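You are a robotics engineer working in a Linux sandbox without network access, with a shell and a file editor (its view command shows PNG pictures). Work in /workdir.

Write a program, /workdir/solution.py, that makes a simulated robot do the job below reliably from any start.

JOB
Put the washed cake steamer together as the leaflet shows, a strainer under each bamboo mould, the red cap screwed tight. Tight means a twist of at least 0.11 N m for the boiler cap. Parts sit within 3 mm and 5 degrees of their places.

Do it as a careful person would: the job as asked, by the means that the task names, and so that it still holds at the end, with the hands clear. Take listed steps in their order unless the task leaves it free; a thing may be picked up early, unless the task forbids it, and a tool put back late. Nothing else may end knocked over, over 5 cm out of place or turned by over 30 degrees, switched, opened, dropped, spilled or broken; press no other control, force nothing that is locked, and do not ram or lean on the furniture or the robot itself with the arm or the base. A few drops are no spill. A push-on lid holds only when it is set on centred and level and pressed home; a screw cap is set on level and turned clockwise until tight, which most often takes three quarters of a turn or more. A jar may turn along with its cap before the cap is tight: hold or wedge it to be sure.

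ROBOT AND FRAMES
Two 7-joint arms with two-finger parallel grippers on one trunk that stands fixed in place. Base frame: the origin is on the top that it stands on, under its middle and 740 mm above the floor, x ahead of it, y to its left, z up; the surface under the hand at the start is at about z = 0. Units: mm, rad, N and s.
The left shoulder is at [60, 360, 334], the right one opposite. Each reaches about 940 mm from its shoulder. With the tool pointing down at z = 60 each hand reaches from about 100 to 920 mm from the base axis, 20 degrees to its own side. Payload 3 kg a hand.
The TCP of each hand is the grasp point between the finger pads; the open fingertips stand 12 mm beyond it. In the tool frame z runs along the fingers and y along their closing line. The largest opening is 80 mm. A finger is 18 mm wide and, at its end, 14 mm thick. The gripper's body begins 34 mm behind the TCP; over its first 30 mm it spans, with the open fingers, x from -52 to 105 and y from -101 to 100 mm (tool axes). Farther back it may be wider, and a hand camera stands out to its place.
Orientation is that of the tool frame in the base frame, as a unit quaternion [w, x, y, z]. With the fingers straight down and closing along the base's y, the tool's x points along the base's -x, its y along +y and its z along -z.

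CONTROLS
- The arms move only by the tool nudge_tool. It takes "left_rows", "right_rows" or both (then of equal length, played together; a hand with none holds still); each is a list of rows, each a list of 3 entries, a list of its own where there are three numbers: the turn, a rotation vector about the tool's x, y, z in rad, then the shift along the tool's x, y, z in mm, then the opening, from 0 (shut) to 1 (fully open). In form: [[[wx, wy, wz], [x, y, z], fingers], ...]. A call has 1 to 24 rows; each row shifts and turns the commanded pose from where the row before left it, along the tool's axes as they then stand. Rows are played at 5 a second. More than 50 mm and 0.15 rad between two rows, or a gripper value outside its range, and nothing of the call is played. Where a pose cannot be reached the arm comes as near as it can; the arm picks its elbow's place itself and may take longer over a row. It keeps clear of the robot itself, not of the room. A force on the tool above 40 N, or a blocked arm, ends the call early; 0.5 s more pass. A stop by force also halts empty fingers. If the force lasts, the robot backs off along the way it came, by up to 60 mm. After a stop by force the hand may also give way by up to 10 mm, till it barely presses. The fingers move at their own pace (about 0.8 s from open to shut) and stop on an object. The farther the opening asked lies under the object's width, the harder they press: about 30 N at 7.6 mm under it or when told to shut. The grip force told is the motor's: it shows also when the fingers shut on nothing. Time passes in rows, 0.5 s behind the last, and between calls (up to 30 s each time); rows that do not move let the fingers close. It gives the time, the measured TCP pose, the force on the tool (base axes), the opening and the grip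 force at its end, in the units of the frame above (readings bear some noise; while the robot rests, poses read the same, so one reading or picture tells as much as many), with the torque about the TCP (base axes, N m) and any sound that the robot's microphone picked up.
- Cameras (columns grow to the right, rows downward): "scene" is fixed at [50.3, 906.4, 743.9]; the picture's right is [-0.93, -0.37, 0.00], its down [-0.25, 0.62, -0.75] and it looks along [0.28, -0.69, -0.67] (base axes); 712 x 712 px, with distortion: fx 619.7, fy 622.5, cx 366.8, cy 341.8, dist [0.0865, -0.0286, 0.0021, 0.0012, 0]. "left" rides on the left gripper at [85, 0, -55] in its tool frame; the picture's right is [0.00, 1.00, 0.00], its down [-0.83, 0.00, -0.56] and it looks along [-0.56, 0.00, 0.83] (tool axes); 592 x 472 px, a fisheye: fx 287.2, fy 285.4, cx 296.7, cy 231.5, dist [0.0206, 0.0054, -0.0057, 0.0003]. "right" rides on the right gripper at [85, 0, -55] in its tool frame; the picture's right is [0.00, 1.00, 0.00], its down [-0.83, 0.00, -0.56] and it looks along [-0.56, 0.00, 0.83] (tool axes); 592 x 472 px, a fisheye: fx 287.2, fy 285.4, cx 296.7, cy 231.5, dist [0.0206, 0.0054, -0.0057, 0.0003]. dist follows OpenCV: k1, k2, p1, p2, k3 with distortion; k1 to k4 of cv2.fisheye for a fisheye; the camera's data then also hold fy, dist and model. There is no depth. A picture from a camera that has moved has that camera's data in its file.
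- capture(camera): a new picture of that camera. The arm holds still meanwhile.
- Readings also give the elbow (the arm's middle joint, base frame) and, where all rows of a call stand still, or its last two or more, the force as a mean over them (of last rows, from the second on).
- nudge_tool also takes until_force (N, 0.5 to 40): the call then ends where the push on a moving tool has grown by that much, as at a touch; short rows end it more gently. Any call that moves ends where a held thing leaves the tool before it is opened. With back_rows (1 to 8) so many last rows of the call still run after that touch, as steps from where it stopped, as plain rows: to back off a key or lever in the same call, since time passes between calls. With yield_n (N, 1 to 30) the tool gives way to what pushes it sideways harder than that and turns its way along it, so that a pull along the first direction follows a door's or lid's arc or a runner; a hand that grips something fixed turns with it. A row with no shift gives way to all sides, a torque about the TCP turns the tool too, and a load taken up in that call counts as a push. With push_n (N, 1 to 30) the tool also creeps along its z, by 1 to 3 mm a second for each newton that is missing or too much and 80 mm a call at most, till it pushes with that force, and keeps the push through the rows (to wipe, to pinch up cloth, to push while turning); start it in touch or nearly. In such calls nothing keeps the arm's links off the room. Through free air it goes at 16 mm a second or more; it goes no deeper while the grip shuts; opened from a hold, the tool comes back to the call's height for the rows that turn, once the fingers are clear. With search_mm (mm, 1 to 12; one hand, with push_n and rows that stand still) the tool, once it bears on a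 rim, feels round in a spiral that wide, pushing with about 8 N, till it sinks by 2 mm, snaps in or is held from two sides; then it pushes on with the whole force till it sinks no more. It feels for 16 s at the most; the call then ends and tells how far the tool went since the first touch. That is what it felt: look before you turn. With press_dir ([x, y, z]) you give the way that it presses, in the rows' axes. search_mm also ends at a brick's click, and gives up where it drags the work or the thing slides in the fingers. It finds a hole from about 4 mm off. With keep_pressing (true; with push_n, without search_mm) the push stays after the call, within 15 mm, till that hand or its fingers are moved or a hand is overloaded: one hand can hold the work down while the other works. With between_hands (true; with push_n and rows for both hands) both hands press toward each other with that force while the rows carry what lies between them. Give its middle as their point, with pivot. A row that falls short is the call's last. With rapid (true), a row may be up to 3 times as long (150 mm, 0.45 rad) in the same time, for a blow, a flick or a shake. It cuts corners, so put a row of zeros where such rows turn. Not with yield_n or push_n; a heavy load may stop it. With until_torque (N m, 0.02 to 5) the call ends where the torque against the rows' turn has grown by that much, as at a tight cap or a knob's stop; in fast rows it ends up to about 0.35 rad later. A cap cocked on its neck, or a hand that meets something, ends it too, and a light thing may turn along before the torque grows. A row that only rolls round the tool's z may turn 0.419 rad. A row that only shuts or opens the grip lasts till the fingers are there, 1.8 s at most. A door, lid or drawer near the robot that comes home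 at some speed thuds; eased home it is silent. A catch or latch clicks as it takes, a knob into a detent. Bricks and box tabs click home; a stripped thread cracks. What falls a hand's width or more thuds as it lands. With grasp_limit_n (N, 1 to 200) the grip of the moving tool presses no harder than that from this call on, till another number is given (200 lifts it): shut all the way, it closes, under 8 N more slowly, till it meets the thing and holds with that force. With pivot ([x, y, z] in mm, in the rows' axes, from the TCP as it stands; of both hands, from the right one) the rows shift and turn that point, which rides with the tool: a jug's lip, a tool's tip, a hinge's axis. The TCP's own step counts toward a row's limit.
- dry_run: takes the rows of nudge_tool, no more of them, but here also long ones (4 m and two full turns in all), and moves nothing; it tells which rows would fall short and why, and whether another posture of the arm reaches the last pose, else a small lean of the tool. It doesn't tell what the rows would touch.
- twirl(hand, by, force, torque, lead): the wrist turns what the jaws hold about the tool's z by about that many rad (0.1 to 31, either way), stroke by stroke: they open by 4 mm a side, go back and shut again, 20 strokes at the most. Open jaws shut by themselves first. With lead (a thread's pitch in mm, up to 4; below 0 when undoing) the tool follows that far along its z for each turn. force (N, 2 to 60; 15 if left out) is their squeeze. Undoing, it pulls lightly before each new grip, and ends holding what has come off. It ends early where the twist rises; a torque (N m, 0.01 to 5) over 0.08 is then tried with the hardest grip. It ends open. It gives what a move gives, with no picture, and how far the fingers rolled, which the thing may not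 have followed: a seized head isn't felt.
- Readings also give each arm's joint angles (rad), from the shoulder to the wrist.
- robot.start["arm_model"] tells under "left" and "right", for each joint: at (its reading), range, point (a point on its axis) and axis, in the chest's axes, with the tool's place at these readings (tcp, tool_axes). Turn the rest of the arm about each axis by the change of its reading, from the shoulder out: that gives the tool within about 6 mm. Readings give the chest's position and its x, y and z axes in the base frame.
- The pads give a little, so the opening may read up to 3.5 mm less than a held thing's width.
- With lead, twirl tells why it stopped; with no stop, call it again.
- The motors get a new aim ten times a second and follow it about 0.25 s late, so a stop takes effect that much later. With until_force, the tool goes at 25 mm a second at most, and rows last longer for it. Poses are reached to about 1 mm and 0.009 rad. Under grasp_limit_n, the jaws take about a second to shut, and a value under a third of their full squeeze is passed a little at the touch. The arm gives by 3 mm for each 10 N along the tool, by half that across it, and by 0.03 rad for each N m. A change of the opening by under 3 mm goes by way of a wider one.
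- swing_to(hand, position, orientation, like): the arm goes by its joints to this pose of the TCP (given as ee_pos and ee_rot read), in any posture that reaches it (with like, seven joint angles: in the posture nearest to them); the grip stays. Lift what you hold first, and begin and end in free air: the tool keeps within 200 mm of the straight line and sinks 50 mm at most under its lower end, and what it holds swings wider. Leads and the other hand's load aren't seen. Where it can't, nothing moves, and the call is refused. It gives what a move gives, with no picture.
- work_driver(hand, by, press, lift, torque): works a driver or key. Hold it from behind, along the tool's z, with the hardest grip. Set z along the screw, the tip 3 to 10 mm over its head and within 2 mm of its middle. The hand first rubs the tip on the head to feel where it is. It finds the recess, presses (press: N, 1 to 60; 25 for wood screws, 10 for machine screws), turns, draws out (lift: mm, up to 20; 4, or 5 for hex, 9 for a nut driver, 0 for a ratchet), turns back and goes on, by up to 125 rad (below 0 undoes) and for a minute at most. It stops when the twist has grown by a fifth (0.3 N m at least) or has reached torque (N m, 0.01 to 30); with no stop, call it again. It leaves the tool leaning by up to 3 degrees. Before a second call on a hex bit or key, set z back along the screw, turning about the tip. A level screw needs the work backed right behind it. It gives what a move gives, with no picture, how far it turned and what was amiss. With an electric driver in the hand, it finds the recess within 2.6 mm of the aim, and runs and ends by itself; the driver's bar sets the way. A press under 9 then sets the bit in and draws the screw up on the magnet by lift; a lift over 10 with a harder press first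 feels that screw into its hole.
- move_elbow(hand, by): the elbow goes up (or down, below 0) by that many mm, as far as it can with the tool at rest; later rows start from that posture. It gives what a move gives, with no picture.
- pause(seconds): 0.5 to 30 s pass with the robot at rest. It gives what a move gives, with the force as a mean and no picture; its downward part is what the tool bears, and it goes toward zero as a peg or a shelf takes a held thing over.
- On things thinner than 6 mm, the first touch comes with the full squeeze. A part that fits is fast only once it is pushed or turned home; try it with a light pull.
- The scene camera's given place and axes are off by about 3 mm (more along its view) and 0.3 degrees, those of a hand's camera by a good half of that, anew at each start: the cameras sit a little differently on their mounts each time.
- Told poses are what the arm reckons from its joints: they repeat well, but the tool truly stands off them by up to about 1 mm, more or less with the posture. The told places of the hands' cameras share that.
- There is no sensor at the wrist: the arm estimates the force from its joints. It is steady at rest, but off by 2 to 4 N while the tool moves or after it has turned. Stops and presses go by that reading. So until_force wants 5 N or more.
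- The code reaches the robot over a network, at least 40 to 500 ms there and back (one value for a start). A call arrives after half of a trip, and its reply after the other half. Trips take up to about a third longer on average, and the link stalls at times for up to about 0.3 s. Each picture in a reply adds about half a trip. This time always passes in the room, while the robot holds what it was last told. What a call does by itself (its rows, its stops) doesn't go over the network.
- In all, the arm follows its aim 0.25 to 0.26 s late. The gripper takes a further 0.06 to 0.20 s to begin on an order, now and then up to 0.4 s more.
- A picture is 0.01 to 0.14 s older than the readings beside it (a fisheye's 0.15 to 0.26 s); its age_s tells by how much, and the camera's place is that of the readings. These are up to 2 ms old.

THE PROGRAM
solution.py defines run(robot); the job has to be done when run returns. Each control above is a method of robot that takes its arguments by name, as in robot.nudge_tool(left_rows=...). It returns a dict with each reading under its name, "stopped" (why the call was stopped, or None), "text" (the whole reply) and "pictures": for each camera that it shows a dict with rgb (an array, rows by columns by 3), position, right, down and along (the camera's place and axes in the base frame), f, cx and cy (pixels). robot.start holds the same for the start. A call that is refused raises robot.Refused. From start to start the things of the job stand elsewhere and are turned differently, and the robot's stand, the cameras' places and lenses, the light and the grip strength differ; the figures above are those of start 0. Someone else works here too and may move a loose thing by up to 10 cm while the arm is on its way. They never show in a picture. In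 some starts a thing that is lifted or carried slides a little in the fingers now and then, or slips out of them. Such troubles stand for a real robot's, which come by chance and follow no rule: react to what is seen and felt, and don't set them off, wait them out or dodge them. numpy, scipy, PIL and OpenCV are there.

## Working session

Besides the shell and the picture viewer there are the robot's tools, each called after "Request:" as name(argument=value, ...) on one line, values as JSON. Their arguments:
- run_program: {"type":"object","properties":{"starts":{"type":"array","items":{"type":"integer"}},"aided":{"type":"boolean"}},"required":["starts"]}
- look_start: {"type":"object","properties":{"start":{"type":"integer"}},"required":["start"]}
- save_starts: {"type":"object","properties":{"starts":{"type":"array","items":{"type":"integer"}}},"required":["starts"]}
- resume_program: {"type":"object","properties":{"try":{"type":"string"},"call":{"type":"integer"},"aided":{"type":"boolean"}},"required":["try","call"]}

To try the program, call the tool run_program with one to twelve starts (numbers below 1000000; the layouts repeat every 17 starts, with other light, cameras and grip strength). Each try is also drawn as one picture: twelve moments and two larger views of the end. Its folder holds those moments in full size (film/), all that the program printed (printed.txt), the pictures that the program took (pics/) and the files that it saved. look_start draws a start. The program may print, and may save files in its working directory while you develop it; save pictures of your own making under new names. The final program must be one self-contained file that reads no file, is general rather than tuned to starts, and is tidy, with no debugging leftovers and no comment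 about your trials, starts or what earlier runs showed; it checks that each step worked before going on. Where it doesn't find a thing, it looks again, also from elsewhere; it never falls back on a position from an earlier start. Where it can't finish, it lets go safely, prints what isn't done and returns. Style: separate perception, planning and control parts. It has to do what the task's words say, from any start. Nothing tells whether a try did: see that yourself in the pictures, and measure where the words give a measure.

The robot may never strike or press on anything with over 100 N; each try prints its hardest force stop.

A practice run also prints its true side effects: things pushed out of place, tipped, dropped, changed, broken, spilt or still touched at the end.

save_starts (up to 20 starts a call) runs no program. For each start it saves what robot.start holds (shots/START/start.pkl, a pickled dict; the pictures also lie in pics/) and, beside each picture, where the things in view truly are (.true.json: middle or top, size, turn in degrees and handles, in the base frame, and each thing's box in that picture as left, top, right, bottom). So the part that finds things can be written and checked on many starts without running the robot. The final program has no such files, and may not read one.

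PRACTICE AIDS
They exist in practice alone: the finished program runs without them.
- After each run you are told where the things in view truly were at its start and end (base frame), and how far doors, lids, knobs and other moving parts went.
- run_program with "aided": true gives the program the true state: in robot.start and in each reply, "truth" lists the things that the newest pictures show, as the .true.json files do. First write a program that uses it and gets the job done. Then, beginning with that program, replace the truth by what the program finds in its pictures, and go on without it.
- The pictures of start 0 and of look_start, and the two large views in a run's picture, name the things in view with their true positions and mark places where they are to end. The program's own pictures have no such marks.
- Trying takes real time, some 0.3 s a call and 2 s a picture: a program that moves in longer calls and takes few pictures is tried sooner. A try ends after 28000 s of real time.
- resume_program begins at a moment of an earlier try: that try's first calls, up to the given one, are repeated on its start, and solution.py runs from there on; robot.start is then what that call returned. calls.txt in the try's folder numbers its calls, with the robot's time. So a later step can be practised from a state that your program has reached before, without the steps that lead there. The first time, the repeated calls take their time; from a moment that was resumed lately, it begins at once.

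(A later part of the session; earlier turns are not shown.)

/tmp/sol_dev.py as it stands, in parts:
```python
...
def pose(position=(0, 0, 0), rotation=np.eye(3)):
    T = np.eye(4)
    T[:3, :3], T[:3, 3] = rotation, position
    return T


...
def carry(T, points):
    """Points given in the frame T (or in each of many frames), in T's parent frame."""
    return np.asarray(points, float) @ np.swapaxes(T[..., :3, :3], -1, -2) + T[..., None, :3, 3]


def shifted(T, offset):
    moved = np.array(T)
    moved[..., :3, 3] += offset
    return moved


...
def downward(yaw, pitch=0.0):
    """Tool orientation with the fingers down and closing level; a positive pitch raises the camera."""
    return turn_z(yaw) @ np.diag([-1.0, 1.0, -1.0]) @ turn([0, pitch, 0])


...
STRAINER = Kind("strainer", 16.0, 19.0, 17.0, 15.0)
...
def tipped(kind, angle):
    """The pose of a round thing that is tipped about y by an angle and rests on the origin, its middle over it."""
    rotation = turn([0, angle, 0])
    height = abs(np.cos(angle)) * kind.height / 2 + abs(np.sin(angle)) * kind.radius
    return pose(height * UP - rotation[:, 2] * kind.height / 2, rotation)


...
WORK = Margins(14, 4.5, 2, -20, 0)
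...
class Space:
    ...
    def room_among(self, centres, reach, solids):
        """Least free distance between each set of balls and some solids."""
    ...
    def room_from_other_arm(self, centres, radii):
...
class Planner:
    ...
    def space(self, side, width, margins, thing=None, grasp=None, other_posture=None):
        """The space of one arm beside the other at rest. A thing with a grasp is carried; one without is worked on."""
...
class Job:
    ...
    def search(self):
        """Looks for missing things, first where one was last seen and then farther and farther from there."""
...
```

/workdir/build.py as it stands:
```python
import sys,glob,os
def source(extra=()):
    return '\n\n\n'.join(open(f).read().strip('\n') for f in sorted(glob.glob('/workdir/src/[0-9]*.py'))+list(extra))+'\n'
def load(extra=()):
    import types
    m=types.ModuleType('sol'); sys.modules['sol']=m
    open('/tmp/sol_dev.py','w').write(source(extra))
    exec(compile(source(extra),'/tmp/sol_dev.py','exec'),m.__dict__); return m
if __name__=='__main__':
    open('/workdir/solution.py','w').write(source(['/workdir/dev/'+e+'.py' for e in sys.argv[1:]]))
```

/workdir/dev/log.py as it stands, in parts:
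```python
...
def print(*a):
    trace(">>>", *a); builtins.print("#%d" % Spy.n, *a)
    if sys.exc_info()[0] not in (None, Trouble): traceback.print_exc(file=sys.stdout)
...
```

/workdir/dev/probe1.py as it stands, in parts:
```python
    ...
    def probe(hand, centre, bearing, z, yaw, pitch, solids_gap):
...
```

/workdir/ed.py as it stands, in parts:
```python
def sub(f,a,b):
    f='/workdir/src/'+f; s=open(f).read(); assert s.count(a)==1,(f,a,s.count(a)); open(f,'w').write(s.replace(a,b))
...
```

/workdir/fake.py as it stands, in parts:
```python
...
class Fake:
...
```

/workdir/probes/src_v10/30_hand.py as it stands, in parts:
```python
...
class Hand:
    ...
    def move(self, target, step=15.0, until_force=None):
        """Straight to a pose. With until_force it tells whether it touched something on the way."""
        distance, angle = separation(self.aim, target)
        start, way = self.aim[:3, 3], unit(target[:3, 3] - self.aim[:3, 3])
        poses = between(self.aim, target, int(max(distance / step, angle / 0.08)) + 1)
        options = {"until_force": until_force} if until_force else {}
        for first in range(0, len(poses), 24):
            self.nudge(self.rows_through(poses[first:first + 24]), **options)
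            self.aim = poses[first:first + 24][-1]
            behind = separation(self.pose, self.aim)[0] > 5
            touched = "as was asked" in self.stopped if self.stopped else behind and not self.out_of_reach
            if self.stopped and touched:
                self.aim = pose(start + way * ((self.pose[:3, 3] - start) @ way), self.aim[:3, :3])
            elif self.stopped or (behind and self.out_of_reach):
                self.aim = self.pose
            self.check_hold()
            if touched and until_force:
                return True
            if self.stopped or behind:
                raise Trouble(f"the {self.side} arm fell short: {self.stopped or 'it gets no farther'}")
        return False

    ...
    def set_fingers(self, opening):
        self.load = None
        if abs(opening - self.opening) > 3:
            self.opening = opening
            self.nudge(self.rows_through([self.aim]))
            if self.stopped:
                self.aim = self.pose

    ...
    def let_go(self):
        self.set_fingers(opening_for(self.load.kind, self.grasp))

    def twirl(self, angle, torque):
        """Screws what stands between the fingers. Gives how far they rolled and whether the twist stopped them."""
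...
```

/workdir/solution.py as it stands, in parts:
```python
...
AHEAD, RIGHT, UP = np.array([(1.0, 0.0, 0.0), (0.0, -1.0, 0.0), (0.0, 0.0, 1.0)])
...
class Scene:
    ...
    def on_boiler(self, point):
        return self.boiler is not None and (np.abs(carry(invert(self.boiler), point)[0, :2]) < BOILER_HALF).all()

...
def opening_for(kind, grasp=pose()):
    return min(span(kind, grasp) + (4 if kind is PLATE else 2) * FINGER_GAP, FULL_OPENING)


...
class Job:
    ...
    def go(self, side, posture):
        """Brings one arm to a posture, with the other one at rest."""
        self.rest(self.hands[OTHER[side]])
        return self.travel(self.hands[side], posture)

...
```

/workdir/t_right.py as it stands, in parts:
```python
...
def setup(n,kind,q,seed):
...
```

```bash
cd /workdir && export OMP_NUM_THREADS=1 OPENBLAS_NUM_THREADS=1 && cat > t_foot3.py <<'E'
import sys; A=sys.argv
from t_right import *
f,j,t,mine=setup(2,STRAINER,2,1); sc=j.scene; P=j.planner
print(P.arms['left'].shoulder)
for xy in [(56,251),(56,240),(56,230),(75,230)]:
  t.pose=pose([*xy,0])@tipped(STRAINER,np.pi/2); mine.pose=t.pose.copy()
  for o in list(sc.things):
    if o is not mine and not o.fitted and np.linalg.norm(o.middle-mine.middle)<150: sc.things.remove(o)
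  for side in ('right',):
    sp=P.space(side,32,WORK,mine)
    for yaw in (np.pi/2,-np.pi/2):
      for pitch in (-0.8,-0.5,0.5,0.8):
        T=pose([xy[0],xy[1]-9,25],downward(yaw,pitch))[None]
        c,r=carry(T,sp.tool_balls[:,:3]),sp.tool_balls[:,3]
        print(xy,round(yaw,1),pitch,T[0,:3,2],'feet',sp.room_among(c,r,sp.feet),'solids',sp.room_among(c,sp.tool_reach,sp.solids),'other',sp.room_from_other_arm(c,r),'floor',(c[:,sp.body,2]-sp.tool_reach[sp.body]).min(1)-4)
E
python3 t_foot3.py; ls runs/019_start4 runs/020_start4
```

```text
[ 59.9 359.9 334. ]
(56, 251) 1.6 -0.8 [ 0.   0.7 -0.7] feet [3.4] solids [25.] other [-26.2] floor [-21.2]
(56, 251) 1.6 -0.5 [ 0.   0.5 -0.9] feet [-9.1] solids [25.] other [-25.3] floor [12.]
(56, 251) 1.6 0.5 [-0.  -0.5 -0.9] feet [-69.7] solids [25.] other [-63.7] floor [31.3]
(56, 251) 1.6 0.8 [-0.  -0.7 -0.7] feet [-78.5] solids [25.] other [-79.] floor [11.3]
(56, 251) -1.6 -0.8 [ 0.  -0.7 -0.7] feet [-78.5] solids [25.] other [-104.2] floor [-21.2]
(56, 251) -1.6 -0.5 [ 0.  -0.5 -0.9] feet [-76.2] solids [25.] other [-110.2] floor [12.]
(56, 251) -1.6 0.5 [-0.   0.5 -0.9] feet [-51.3] solids [25.] other [-43.9] floor [31.3]
(56, 251) -1.6 0.8 [-0.   0.7 -0.7] feet [-20.4] solids [25.] other [-26.2] floor [11.3]
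(56, 240) 1.6 -0.8 [ 0.   0.7 -0.7] feet [14.2] solids [25.] other [-15.7] floor [-21.2]
(56, 240) 1.6 -0.5 [ 0.   0.5 -0.9] feet [1.9] solids [25.] other [-14.8] floor [12.]
(56, 240) 1.6 0.5 [-0.  -0.5 -0.9] feet [-58.8] solids [25.] other [-58.4] floor [31.3]
(56, 240) 1.6 0.8 [-0.  -0.7 -0.7] feet [-67.5] solids [25.] other [-69.7] floor [11.3]
(56, 240) -1.6 -0.8 [ 0.  -0.7 -0.7] feet [-67.5] solids [25.] other [-100.4] floor [-21.2]
(56, 240) -1.6 -0.5 [ 0.  -0.5 -0.9] feet [-71.9] solids [25.] other [-106.1] floor [12.]
(56, 240) -1.6 0.5 [-0.   0.5 -0.9] feet [-40.3] solids [25.] other [-33.] floor [31.3]
(56, 240) -1.6 0.8 [-0.   0.7 -0.7] feet [-9.4] solids [25.] other [-15.7] floor [11.3]
(56, 230) 1.6 -0.8 [ 0.   0.7 -0.7] feet [24.1] solids [25.] other [-6.1] floor [-21.2]
(56, 230) 1.6 -0.5 [ 0.   0.5 -0.9] feet [11.9] solids [25.] other [-5.2] floor [12.]
(56, 230) 1.6 0.5 [-0.  -0.5 -0.9] feet [-48.9] solids [25.] other [-52.3] floor [31.3]
(56, 230) 1.6 0.8 [-0.  -0.7 -0.7] feet [-57.5] solids [25.] other [-64.7] floor [11.3]
(56, 230) -1.6 -0.8 [ 0.  -0.7 -0.7] feet [-61.7] solids [25.] other [-93.1] floor [-21.2]
(56, 230) -1.6 -0.5 [ 0.  -0.5 -0.9] feet [-64.2] solids [25.] other [-99.] floor [12.]
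(56, 230) -1.6 0.5 [-0.   0.5 -0.9] feet [-31.6] solids [25.] other [-23.1] floor [31.3]
(56, 230) -1.6 0.8 [-0.   0.7 -0.7] feet [0.6] solids [25.] other [-6.1] floor [11.3]
(75, 230) 1.6 -0.8 [ 0.   0.7 -0.7] feet [23.] solids [19.9] other [-0.] floor [-21.2]
(75, 230) 1.6 -0.5 [ 0.   0.5 -0.9] feet [11.8] solids [25.] other [0.8] floor [12.]
(75, 230) 1.6 0.5 [-0.  -0.5 -0.9] feet [-49.] solids [25.] other [-40.4] floor [31.3]
(75, 230) 1.6 0.8 [-0.  -0.7 -0.7] feet [-56.1] solids [19.9] other [-60.8] floor [11.3]
(75, 230) -1.6 -0.8 [ 0.  -0.7 -0.7] feet [-61.7] solids [19.9] other [-91.6] floor [-21.2]
(75, 230) -1.6 -0.5 [ 0.  -0.5 -0.9] feet [-64.2] solids [25.] other [-97.1] floor [12.]
(75, 230) -1.6 0.5 [-0.   0.5 -0.9] feet [-31.2] solids [25.] other [-22.6] floor [31.3]
(75, 230) -1.6 0.8 [-0.   0.7 -0.7] feet [1.] solids [19.9] other [-0.] floor [11.3]
runs/019_start4:
calls.txt
film
film.png
pics
printed.txt
probe.pkl
solution.py

runs/020_start4:
calls.txt
film
film.png
pics
printed.txt
probe.pkl
solution.py
```

```bash
cd /workdir && export OMP_NUM_THREADS=1 OPENBLAS_NUM_THREADS=1 && cat > t_foot4.py <<'E'
import sys,re; A=sys.argv
from t_right import *
f,j,t,mine=setup(4,STRAINER,2,1); sc=j.scene; P=j.planner
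out=pickle.load(open('runs/020_start4/probe.pkl','rb'))
print(out[0]['text'][:600])
for o in out:
    m=re.search(r"\(row (\d+): ([^;]*); short by ([\d.]+)",o['text'])
    if not m or o['z']>60: continue
    row=int(m[1]); T=o['poses'][row-1]; r=np.array([np.cos(o['th']),np.sin(o['th']),0]); T=shifted(T,r*float(m[3]))[None]
    sp=P.space(o['side'],0,WORK); c,rad=carry(T,sp.tool_balls[:,:3]),sp.tool_balls[:,3]
    print(o['side'],round(np.degrees(o['th'])),o['z'],row,m[2][:70],m[3],'r %.0f'%np.linalg.norm((T[0,:3,3]-o['foot'])[:2]),'camup' if T[0,2,0]>0 else 'camdown','feet',sp.room_among(c,rad,sp.feet),'other',sp.room_from_other_arm(c,rad))
E
python3 t_foot4.py
```

```text
left hand would fall short: row 5, 6, 7, 8, 9, 10, 11, 12, 13, 14, 15, 16, 17, 18, 19, 20, 21, 22, 23, 24 (row 5: the arm would meet the robot's body; short by 5.0 mm and 0.0 rad; no clear posture reaches the last pose from here)
left -135 15 5 the arm would meet the robot's body 5.0 r 191 camup feet [6.6] other 25.0
left -135 30 11 the arm would meet the robot's body 6.0 r 149 camup feet [-27.5] other 25.0
left -135 50 10 the arm would meet the robot's body 5.0 r 155 camup feet [-23.1] other 25.0
left -75 15 10 the arm would meet the robot's body 4.0 r 154 camup feet [-5.1] other 25.0
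left -75 30 10 joint 4 at its end (1 is at the shoulder) 4.0 r 154 camup feet [-5.1] other 25.0
left -75 50 10 joint 4 at its end (1 is at the shoulder) 9.0 r 159 camup feet [-0.1] other 25.0
left -60 15 10 the arm would meet the robot's body 5.0 r 155 camup feet [-4.1] other 25.0
left -60 30 10 joint 4 at its end (1 is at the shoulder) 5.0 r 155 camup feet [-4.1] other 25.0
left -60 50 10 joint 4 at its end (1 is at the shoulder) 9.0 r 159 camup feet [-0.1] other 25.0
left -45 15 10 the arm would meet the robot's body 5.0 r 155 camup feet [-4.1] other 25.0
left -45 30 10 joint 4 at its end (1 is at the shoulder) 5.0 r 155 camup feet [-4.1] other 25.0
left -45 50 10 joint 4 at its end (1 is at the shoulder) 9.0 r 159 camup feet [-0.1] other 25.0
left -30 15 10 the arm would meet the robot's body 5.0 r 155 camup feet [-4.1] other 25.0
left -30 30 10 joint 4 at its end (1 is at the shoulder) 5.0 r 155 camup feet [-4.1] other 25.0
left -30 50 10 joint 4 at its end (1 is at the shoulder) 9.0 r 159 camup feet [-0.1] other 25.0
left -15 15 10 the arm would meet the robot's body 4.0 r 154 camup feet [-5.1] other 25.0
left -15 30 10 joint 4 at its end (1 is at the shoulder) 4.0 r 154 camup feet [-5.1] other 25.0
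left -15 50 10 joint 4 at its end (1 is at the shoulder) 9.0 r 159 camup feet [-0.1] other 25.0
left 0 15 11 the arm would meet the robot's body 10.0 r 153 camup feet [-6.2] other 25.0
left 0 30 11 joint 4 at its end (1 is at the shoulder) 10.0 r 153 camup feet [-6.2] other 25.0
left 0 50 10 joint 4 at its end (1 is at the shoulder) 9.0 r 159 camup feet [-0.1] other 25.0
left 15 15 11 the arm would meet the robot's body 8.0 r 151 camup feet [-8.2] other 25.0
left 15 30 11 joint 4 at its end (1 is at the shoulder) 9.0 r 152 camup feet [-7.2] other 25.0
left 15 50 10 joint 4 at its end (1 is at the shoulder) 9.0 r 159 camup feet [-0.1] other 25.0
left 30 15 11 the arm would meet the robot's body 6.0 r 149 camup feet [-10.2] other 25.0
left 30 30 11 joint 4 at its end (1 is at the shoulder) 9.0 r 152 camup feet [-7.2] other 25.0
left 30 50 10 joint 4 at its end (1 is at the shoulder) 9.0 r 159 camup feet [-0.1] other 25.0
left 45 15 11 the arm would meet the robot's body 4.0 r 147 camup feet [-12.2] other 25.0
left 45 30 11 joint 4 at its end (1 is at the shoulder) 9.0 r 152 camup feet [-7.2] other 25.0
left 45 50 10 joint 4 at its end (1 is at the shoulder) 9.0 r 159 camup feet [-0.1] other 25.0
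left 60 15 12 joint 4 at its end (1 is at the shoulder) 9.0 r 145 camup feet [-14.4] other 25.0
left 60 30 11 joint 4 at its end (1 is at the shoulder) 8.0 r 151 camup feet [-8.2] other 25.0
left 60 50 10 joint 4 at its end (1 is at the shoulder) 9.0 r 159 camup feet [-0.1] other 25.0
left 75 15 12 the arm would meet the robot's body 7.0 r 143 camup feet [-16.4] other 25.0
left 75 30 12 the arm would meet the robot's body 7.0 r 143 camup feet [-16.4] other 25.0
left 75 50 12 the arm would meet the robot's body 7.0 r 143 camup feet [-16.3] other 25.0
left 90 15 12 the arm would meet the robot's body 5.0 r 141 camup feet [-18.4] other 25.0
left 90 30 12 the arm would meet the robot's body 6.0 r 142 camup feet [-17.4] other 25.0
left 90 50 12 the arm would meet the robot's body 6.0 r 142 camup feet [-17.3] other 25.0
left 105 15 11 the arm would meet the robot's body 4.0 r 147 camup feet [-12.2] other 25.0
left 105 30 11 the arm would meet the robot's body 6.0 r 149 camup feet [-10.2] other 25.0
left 105 50 12 the arm would meet the robot's body 4.0 r 140 camup feet [-19.3] other 25.0
left 120 15 9 the arm would meet the robot's body 10.0 r 168 camup feet [8.1] other 25.0
left 120 30 12 the arm would meet the robot's body 4.0 r 140 camup feet [-19.4] other 25.0
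left 120 50 12 the arm would meet the robot's body 4.0 r 140 camup feet [-19.3] other 25.0
left 135 15 6 the arm would meet the robot's body 9.0 r 188 camup feet [3.4] other 25.0
left 135 30 12 the arm would meet the robot's body 9.0 r 145 camup feet [-30.4] other 25.0
left 135 50 11 the arm would meet the robot's body 8.0 r 151 camup feet [-26.] other 25.0
right -135 15 5 the arm would meet the robot's body 5.0 r 191 camup feet [6.6] other [-6.8]
right -135 30 11 the arm would meet the robot's body 6.0 r 149 camup feet [-27.5] other [-42.7]
right -135 50 10 the arm would meet the robot's body 5.0 r 155 camup feet [-23.1] other [-38.6]
right -30 15 10 the arm would meet the robot's body 5.0 r 155 camup feet [-4.1] other [4.3]
right -30 30 10 the arm would meet the robot's body 5.0 r 155 camup feet [-4.1] other [3.9]
right -30 50 10 the arm would meet the robot's body 5.0 r 155 camup feet [-4.1] other [4.3]
right -15 15 10 the arm would meet the robot's body 4.0 r 154 camup feet [-5.1] other [3.3]
right -15 30 10 the arm would meet the robot's body 4.0 r 154 camup feet [-5.1] other [2.9]
right -15 50 10 the arm would meet the robot's body 4.0 r 154 camup feet [-5.1] other [3.3]
right 0 15 11 the arm would meet the robot's body 10.0 r 153 camup feet [-6.2] other [2.2]
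right 0 30 11 the arm would meet the robot's body 10.0 r 153 camup feet [-6.2] other [1.8]
right 0 50 11 the arm would meet the robot's body 10.0 r 153 camup feet [-6.2] other [2.1]
```

```bash
cd /workdir && cat > dev/peek.py <<'E'
def run(robot):
    if robot.start["time"] > 1:
        print(robot.start["text"][:1500])
        for thing in robot.start.get("truth") or []:
            print(thing)
        return
    Job(robot).run()
E
python3 build.py peek && tail -12 solution.py
```

```text
def run(robot):
    Job(robot).run()


def run(robot):
    if robot.start["time"] > 1:
        print(robot.start["text"][:1500])
        for thing in robot.start.get("truth") or []:
            print(thing)
        return
    Job(robot).run()
```

Request:
resume_program(try="027_start132", call=204)

```text
start 132: the program ran to its end; ended at 573 s after 0 calls; force stops 0; side effects: none; picture: runs/028_start132/film.png
truly, at the start (base frame, mm): nozzle plate middle [403.0, 180.0, 26.0], turned 109.0 degrees; steam strainer middle [232.0, 359.0, 10.0], turned 95.0 degrees; bamboo mould middle [392.0, -588.0, 42.0], turned -37.0 degrees; steam strainer middle [494.0, 28.0, 14.0], turned 172.0 degrees; bamboo mould middle [476.0, -290.0, 38.0], turned 71.0 degrees; steam strainer middle [217.0, -105.0, 10.0], turned 30.0 degrees; bamboo mould middle [258.0, -441.0, 42.0], turned -180.0 degrees; steam strainer middle [317.0, 11.0, 14.0], turned 80.0 degrees; bamboo mould middle [211.0, -580.0, 42.0], turned -35.0 degrees; boiler cap middle [150.0, -99.0, 9.0], turned 24.0 degrees; steamer leaflet middle [658.0, -176.0, 133.0], turned -91.0 degrees; steamer boiler middle [335.0, -175.0, 57.0], turned -90.0 degrees; mould tray middle [319.0, -517.0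, 7.0], turned -98.0 degrees; nozzle tray middle [355.0, 145.0, 7.0], turned -90.0 degrees
truly, at the end (base frame, mm): nozzle plate middle [333.0, -138.0, 109.0], turned 90.0 degrees; steam strainer middle [375.0, -80.0, 110.0], turned 150.0 degrees; bamboo mould middle [392.0, -588.0, 42.0], turned -37.0 degrees; steam strainer middle [375.0, -196.0, 110.0], turned 134.0 degrees; bamboo mould middle [476.0, -290.0, 38.0], turned 71.0 degrees; steam strainer middle [291.0, -79.0, 110.0], turned 31.0 degrees; bamboo mould middle [258.0, -441.0, 42.0], turned -180.0 degrees; steam strainer middle [291.0, -195.0, 110.0], turned 80.0 degrees; bamboo mould middle [211.0, -580.0, 42.0], turned -35.0 degrees; boiler cap middle [334.0, -274.0, 111.0], turned 12.0 degrees; steamer boiler middle [334.0, -174.0, 57.0], turned -90.0 degrees; nozzle tray middle [355.0, 145.0, 7.0], turned -90.0 degrees; steamer leaflet middle [658.0, -176.0, 133.0], turned -91.0 degrees
truly, parts that move: hall door lever turns from 0 (shut) to 40 (open) degrees: -0 at the start, -0 to -0 on the way, -0 at the end
time: 572.4
left_ee_pos: [239.8, -94.0, 173.0]
left_ee_rot: [-0.046, 0.935, 0.119, 0.33]
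left_wrist_force: [-0.5, 0.7, 0.1]
left_ft_torque: [-0.04, 0.05, -0.22]
left_width: 45.6
left_gripper_force: 0.1
left_joint angles: [1.033, 0.162, 0.346, 2.356, -0.953, 0.962, -0.81]
left_elbow: [100.9, 236.0, 633.1]
right_ee_pos: [380.0, -360.2, 600.1]
right_ee_rot: [-0.249, -0.001, 0.969, 0.0]
right_wrist_force: [2.8, -0.6, 2.6]
right_ft_torque: [0.07, -0.12, 0.21]
right_width: 45.4
right_gripper_force: 0.1
right_joint angles: [0.054, -0.3, -0.042, 1.653, -0.005, 2.292, 0.014]
right_elbow: [45.8, -364.0, 660.0]
left joints allow a turn about the tool's z of: [2.793, -2.793]
chest position: [0.0, -0.2, 334.2]
chest axes: [[1.0, 0.0, 0.0], [0.0, 1.0, 0.0], [0.0, 0.0, 1.0]]
head pan, tilt: [-0.234, 1.119]
```

Request:
resume_program(try="027_start132", call=200)

```text
start 132: the program ran to its end; ended at 567 s after 0 calls; force stops 0; side effects: strainer is still touched; picture: runs/029_start132/film.png
truly, at the start (base frame, mm): nozzle plate middle [403.0, 180.0, 26.0], turned 109.0 degrees; steam strainer middle [232.0, 359.0, 10.0], turned 95.0 degrees; bamboo mould middle [392.0, -588.0, 42.0], turned -37.0 degrees; steam strainer middle [494.0, 28.0, 14.0], turned 172.0 degrees; bamboo mould middle [476.0, -290.0, 38.0], turned 71.0 degrees; steam strainer middle [217.0, -105.0, 10.0], turned 30.0 degrees; bamboo mould middle [258.0, -441.0, 42.0], turned -180.0 degrees; steam strainer middle [317.0, 11.0, 14.0], turned 80.0 degrees; bamboo mould middle [211.0, -580.0, 42.0], turned -35.0 degrees; boiler cap middle [150.0, -99.0, 9.0], turned 24.0 degrees; steamer leaflet middle [658.0, -176.0, 133.0], turned -91.0 degrees; steamer boiler middle [335.0, -175.0, 57.0], turned -90.0 degrees; mould tray middle [319.0, -517.0, 7.0],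 turned -98.0 degrees; nozzle tray middle [355.0, 145.0, 7.0], turned -90.0 degrees
truly, at the end (base frame, mm): nozzle plate middle [333.0, -138.0, 109.0], turned 90.0 degrees; steam strainer middle [375.0, -80.0, 110.0], turned 150.0 degrees; bamboo mould middle [392.0, -588.0, 42.0], turned -37.0 degrees; steam strainer middle [375.0, -196.0, 110.0], turned 134.0 degrees; bamboo mould middle [476.0, -290.0, 38.0], turned 71.0 degrees; steam strainer middle [291.0, -79.0, 110.0], turned 31.0 degrees; bamboo mould middle [258.0, -441.0, 42.0], turned -180.0 degrees; steam strainer middle [291.0, -195.0, 110.0], turned 80.0 degrees; bamboo mould middle [211.0, -580.0, 42.0], turned -35.0 degrees; boiler cap middle [334.0, -274.0, 111.0], turned 12.0 degrees; steamer boiler middle [334.0, -174.0, 57.0], turned -90.0 degrees; nozzle tray middle [355.0, 145.0, 7.0], turned -90.0 degrees; steamer leaflet middle [658.0, -176.0, 133.0], turned -91.0 degrees
truly, parts that move: hall door lever turns from 0 (shut) to 40 (open) degrees: -0 at the start, -0 to -0 on the way, -0 at the end
time: 566.5
left_ee_pos: [292.7, -77.9, 116.8]
left_ee_rot: [-0.041, 0.932, 0.122, 0.339]
left_wrist_force: [7.6, -10.7, 5.8]
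left_mean force: [0.36, 0.01, 7.86]
left_ft_torque: [-0.08, -0.06, -0.16]
left_width: 30.6
left_gripper_force: 29.3
left_joint angles: [0.995, 0.293, 0.25, 2.349, -1.159, 0.855, -0.696]
left_elbow: [133.9, 208.0, 613.0]
right_ee_pos: [380.1, -360.2, 600.2]
right_ee_rot: [-0.249, -0.001, 0.969, 0.001]
right_wrist_force: [3.9, -0.3, 3.3]
right_mean force: [3.29, -0.84, 2.34]
right_ft_torque: [0.03, -0.03, 0.17]
right_width: 45.4
right_gripper_force: 0.1
right_joint angles: [0.054, -0.3, -0.042, 1.653, -0.005, 2.292, 0.014]
right_elbow: [45.7, -363.9, 659.9]
left joints allow a turn about the tool's z of: [2.967, -2.793]
the left tool went since the first touch: [-3.2, 3.9, -0.5]
chest position: [0.0, -0.2, 334.2]
chest axes: [[1.0, 0.0, 0.0], [0.0, 1.0, 0.0], [0.0, 0.0, 1.0]]
head pan, tilt: [-0.234, 1.119]
```

Request:
resume_program(try="027_start132", call=191)

```text
start 132: the program ran to its end; ended at 536 s after 0 calls; force stops 0; side effects: strainer is still touched; picture: runs/030_start132/film.png
truly, at the start (base frame, mm): nozzle plate middle [403.0, 180.0, 26.0], turned 109.0 degrees; steam strainer middle [232.0, 359.0, 10.0], turned 95.0 degrees; bamboo mould middle [392.0, -588.0, 42.0], turned -37.0 degrees; steam strainer middle [494.0, 28.0, 14.0], turned 172.0 degrees; bamboo mould middle [476.0, -290.0, 38.0], turned 71.0 degrees; steam strainer middle [217.0, -105.0, 10.0], turned 30.0 degrees; bamboo mould middle [258.0, -441.0, 42.0], turned -180.0 degrees; steam strainer middle [317.0, 11.0, 14.0], turned 80.0 degrees; bamboo mould middle [211.0, -580.0, 42.0], turned -35.0 degrees; boiler cap middle [150.0, -99.0, 9.0], turned 24.0 degrees; steamer leaflet middle [658.0, -176.0, 133.0], turned -91.0 degrees; steamer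 boiler middle [335.0, -175.0, 57.0], turned -90.0 degrees; mould tray middle [319.0, -517.0, 7.0], turned -98.0 degrees; nozzle tray middle [355.0, 145.0, 7.0], turned -90.0 degrees
truly, at the end (base frame, mm): nozzle plate middle [336.0, -141.0, 109.0], turned 90.0 degrees; steam strainer middle [377.0, -82.0, 110.0], turned 150.0 degrees; bamboo mould middle [392.0, -588.0, 42.0], turned -37.0 degrees; steam strainer middle [378.0, -198.0, 110.0], turned 134.0 degrees; bamboo mould middle [476.0, -290.0, 38.0], turned 71.0 degrees; steam strainer middle [295.0, -83.0, 119.0], turned 37.0 degrees; bamboo mould middle [258.0, -441.0, 42.0], turned -180.0 degrees; steam strainer middle [293.0, -198.0, 110.0], turned 80.0 degrees; bamboo mould middle [211.0, -580.0, 42.0], turned -35.0 degrees; boiler cap middle [334.0, -275.0, 111.0], turned 11.0 degrees; steamer boiler middle [335.0, -175.0, 57.0], turned -90.0 degrees; nozzle tray middle [355.0, 145.0, 7.0], turned -90.0 degrees; steamer leaflet middle [658.0, -176.0, 133.0], turned -91.0 degrees
truly, parts that move: hall door lever turns from 0 (shut) to 40 (open) degrees: -0 at the start, -0 to -0 on the way, -0 at the end
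time: 535.9
left_ee_pos: [295.9, -82.5, 126.9]
left_ee_rot: [-0.041, 0.934, 0.124, 0.332]
left_wrist_force: [0.1, -0.3, 0.8]
left_ft_torque: [0.02, 0.06, -0.05]
left_width: 31.0
left_gripper_force: 28.5
left_joint angles: [1.005, 0.276, 0.234, 2.34, -1.119, 0.85, -0.74]
left_elbow: [130.9, 212.0, 616.1]
right_ee_pos: [380.0, -360.2, 600.1]
right_ee_rot: [-0.249, -0.001, 0.969, 0.0]
right_wrist_force: [2.9, -1.9, 2.8]
right_ft_torque: [0.14, -0.06, 0.19]
right_width: 45.4
right_gripper_force: 0.1
right_joint angles: [0.054, -0.3, -0.042, 1.653, -0.005, 2.292, 0.014]
right_elbow: [45.8, -364.0, 660.0]
left joints allow a turn about the tool's z of: [2.793, -2.793]
chest position: [0.0, -0.2, 334.2]
chest axes: [[1.0, 0.0, 0.0], [0.0, 1.0, 0.0], [0.0, 0.0, 1.0]]
head pan, tilt: [-0.234, 1.119]
stopped in row 6 (left hand): the force on the tool changed by as much as was asked; the commanded pose now lies on the row's line, as far along as the tool got
```

```bash
cd /workdir && python3 build.py && md5sum solution.py probes/solution_v10.py
```

```text
fae9f3a7605f9d5d64541c43eab8ec11  solution.py
fae9f3a7605f9d5d64541c43eab8ec11  probes/solution_v10.py
```

```bash
cd /workdir && grep -H "fell short" runs/01[4-9]_*/printed.txt runs/02[1-7]_*/printed.txt | cut -c1-200 | head -40; python3 - <<'E'
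import glob
for d in sorted(glob.glob('runs/02[1-7]_*')):
    L=[l.split() for l in open(d+'/calls.txt') if l[0].isdigit()]
    t=[float(l[1]) for l in L]; n=[l[3] for l in L]
    s=''.join(x[0] for x in n)
    long=[(i+1,round(t[i]-t[i-1],1)) for i in range(1,len(t)) if n[i]=='nudge_tool' and n[i-1]=='nudge_tool' and t[i]-t[i-1]>7]
    print(d[5:],'retries',s.count('cnnncnnn'),long)
E
```

```text
runs/016_start77/printed.txt:#176 Trouble: the left arm fell short: out of reach
runs/017_start82/printed.txt:#25 Trouble: the left arm fell short: out of reach
runs/017_start82/printed.txt:#27 Trouble: the left arm fell short: out of reach
runs/017_start82/printed.txt:#35 Trouble: the left arm fell short: out of reach
runs/017_start82/printed.txt:#37 Trouble: the left arm fell short: out of reach
runs/017_start82/printed.txt:#45 Trouble: the left arm fell short: out of reach
runs/017_start82/printed.txt:#47 Trouble: the left arm fell short: out of reach
runs/017_start82/printed.txt:#55 Trouble: the left arm fell short: out of reach
runs/017_start82/printed.txt:#57 Trouble: the left arm fell short: out of reach
runs/022_start99/printed.txt:#24 Trouble: the left arm fell short: out of reach
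runs/022_start99/printed.txt:#26 Trouble: the left arm fell short: out of reach
runs/027_start132/printed.txt:Trouble: the left arm fell short: it gets no farther
021_start88 retries 1 []
021_start89 retries 0 []
021_start91 retries 0 []
021_start92 retries 0 []
021_start93 retries 1 []
021_start94 retries 0 []
021_start95 retries 0 []
021_start96 retries 0 []
022_start100 retries 0 []
022_start101 retries 3 []
022_start102 retries 0 []
022_start103 retries 0 []
022_start104 retries 0 []
022_start97 retries 1 []
022_start98 retries 2 [(240, 17.1), (276, 17.2)]
022_start99 retries 0 []
023_start105 retries 2 []
023_start106 retries 1 []
023_start107 retries 0 []
023_start108 retries 0 []
024_start105 retries 1 []
024_start109 retries 1 []
024_start110 retries 1 []
024_start111 retries 1 []
024_start112 retries 0 []
025_start111 retries 2 []
025_start113 retries 1 [(48, 8.7)]
025_start114 retries 1 []
025_start115 retries 1 []
025_start116 retries 0 []
025_start117 retries 0 []
026_start118 retries 0 []
026_start119 retries 1 []
026_start120 retries 2 []
026_start121 retries 0 []
026_start122 retries 0 []
026_start123 retries 1 [(50, 17.3)]
026_start124 retries 1 []
026_start125 retries 0 []
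026_start126 retries 1 []
027_start127 retries 0 []
027_start128 retries 0 []
027_start129 retries 0 []
027_start130 retries 1 []
027_start131 retries 1 []
027_start132 retries 3 [(200, 18.3)]
027_start133 retries 2 []
027_start134 retries 0 []
027_start135 retries 2 []
027_start136 retries 0 []
```

```bash
cd /workdir && export OMP_NUM_THREADS=1 OPENBLAS_NUM_THREADS=1 && cat > t_spring.py <<'E'
"""The first strainer sticks on its rim till it is felt in; the arm then reads bent aside till it lets go."""
import sys; A=sys.argv; sys.argv=['x']
from fake import *
class Springy(Fake):
    felt=False; bent=None
    def floor(s,t):
        return Fake.floor(s,t)+9*(t.kind is STRAINER and not s.felt and s.scene.on_boiler(t.middle))
    def nudge_tool(s,**kw):
        h='left' if 'left_rows' in kw else 'right'
        if 'search_mm' in kw:
            s.felt=True; print('    felt in')
            r=Fake.nudge_tool(s,**{h+'_rows':[[[0,0,0],(s.aim[h][:3,:3].T@(-9*UP)).tolist(),0]]})
            r[h+'_ee_pos']=r[h+'_ee_pos']+[float(A[1]),0,0]; return r
        return Fake.nudge_tool(s,**kw)
f=Springy(13); job=Job(f); job.run()
E
echo BEFORE; python3 t_spring.py 7 | cut -c1-150
python3 - <<'E'
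from ed import *
sub('src/30_hand.py','''            elif self.stopped or (behind and self.out_of_reach):
''','''            elif self.stopped or (behind and not (touched and until_force)):
''')
E
echo MOVE-FIX-ONLY; python3 t_spring.py 7 | cut -c1-150
python3 - <<'E'
from ed import *
sub('src/30_hand.py','''        self.set_fingers(opening_for(self.load.kind, self.grasp))
''','''        self.set_fingers(opening_for(self.load.kind, self.grasp))
        self.aim = self.pose        # freed, the arm springs back to where it is really told to be
''')
E
echo BOTH; python3 t_spring.py 7 | cut -c1-150; python3 build.py; diff probes/solution_v10.py solution.py
```

```text
BEFORE
    felt in
Trouble: the left arm fell short: it gets no farther
Trouble: the left arm fell short: it gets no farther
Trouble: the left arm fell short: it gets no farther
Trouble: the left arm fell short: it gets no farther
Trouble: the left arm fell short: it gets no farther
Trouble: the left arm fell short: it gets no farther
Trouble: the left arm fell short: it gets no farther
Trouble: the left arm fell short: it gets no farther
Trouble: the left arm fell short: it gets no farther
Trouble: the left arm fell short: it gets no farther
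Trouble: the left arm fell short: it gets no farther
Not done: strainer not fitted, strainer not fitted, strainer not fitted, strainer not fitted, mould not fitted, mould not fitted, mould not fitted, mo
MOVE-FIX-ONLY
    felt in
Trouble: the left arm fell short: it gets no farther
Trouble: the left arm fell short: it gets no farther
Trouble: the left arm fell short: it gets no farther
Trouble: the left arm fell short: it gets no farther
Trouble: the left arm fell short: it gets no farther
Trouble: the left arm fell short: it gets no farther
Trouble: the left arm fell short: it gets no farther
Trouble: the left arm fell short: it gets no farther
Trouble: the left arm fell short: it gets no farther
Trouble: the left arm fell short: it gets no farther
Trouble: the left arm fell short: it gets no farther
Not done: strainer not fitted, strainer not fitted, strainer not fitted, strainer not fitted, mould not fitted, mould not fitted, mould not fitted, mo
BOTH
    felt in
Trouble: the left arm fell short: it gets no farther
Trouble: the left arm fell short: it gets no farther
Trouble: the left arm fell short: it gets no farther
Trouble: the left arm fell short: it gets no farther
Trouble: the left arm fell short: it gets no farther
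Trouble: the left arm fell short: it gets no farther
Trouble: the left arm fell short: it gets no farther
Trouble: the left arm fell short: it gets no farther
Trouble: the left arm fell short: it gets no farther
Trouble: the left arm fell short: it gets no farther
Trouble: the left arm fell short: it gets no farther
Not done: strainer not fitted, strainer not fitted, strainer not fitted, strainer not fitted, mould not fitted, mould not fitted, mould not fitted, mo
Traceback (most recent call last):
  File "<stdin>", line 2, in <module>
  File "/workdir/ed.py", line 2, in sub
    f='/workdir/src/'+f; s=open(f).read(); assert s.count(a)==1,(f,a,s.count(a)); open(f,'w').write(s.replace(a,b))
                           ~~~~^^^
FileNotFoundError: [Errno 2] No such file or directory: '/workdir/src/src/30_hand.py'
Traceback (most recent call last):
  File "<stdin>", line 2, in <module>
  File "/workdir/ed.py", line 2, in sub
    f='/workdir/src/'+f; s=open(f).read(); assert s.count(a)==1,(f,a,s.count(a)); open(f,'w').write(s.replace(a,b))
                           ~~~~^^^
FileNotFoundError: [Errno 2] No such file or directory: '/workdir/src/src/30_hand.py'
```

```bash
cd /workdir && export OMP_NUM_THREADS=1 OPENBLAS_NUM_THREADS=1 && python3 - <<'E'
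from ed import *
sub('30_hand.py','''            elif self.stopped or (behind and self.out_of_reach):
''','''            elif self.stopped or (behind and not (touched and until_force)):
''')
E
echo MOVE-FIX-ONLY; python3 t_spring.py 7 | cut -c1-150
python3 - <<'E'
from ed import *
sub('30_hand.py','''        self.set_fingers(opening_for(self.load.kind, self.grasp))
''','''        self.set_fingers(opening_for(self.load.kind, self.grasp))
        self.aim = self.pose        # freed, the arm springs back to its commanded pose
''')
E
echo BOTH; python3 t_spring.py 7 | cut -c1-150; python3 fake.py 0 3 8 | cut -c1-150; python3 build.py; diff probes/solution_v10.py solution.py
```

```text
MOVE-FIX-ONLY
    felt in
Trouble: the left arm fell short: it gets no farther
The steamer is put together.
BOTH
    felt in
The steamer is put together.
The steamer is put together.
3 done [1, 1, 1, 1, 1, 1, 1, 1, 1, 1] calls 199 pics 92 21s
The steamer is put together.
8 done [1, 1, 1, 1, 1, 1, 1, 1, 1, 1] calls 198 pics 92 17s
1761c1761
<             elif self.stopped or (behind and self.out_of_reach):
---
>             elif self.stopped or (behind and not (touched and until_force)):
1815a1816
>         self.aim = self.pose        # freed, the arm springs back to its commanded pose
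```

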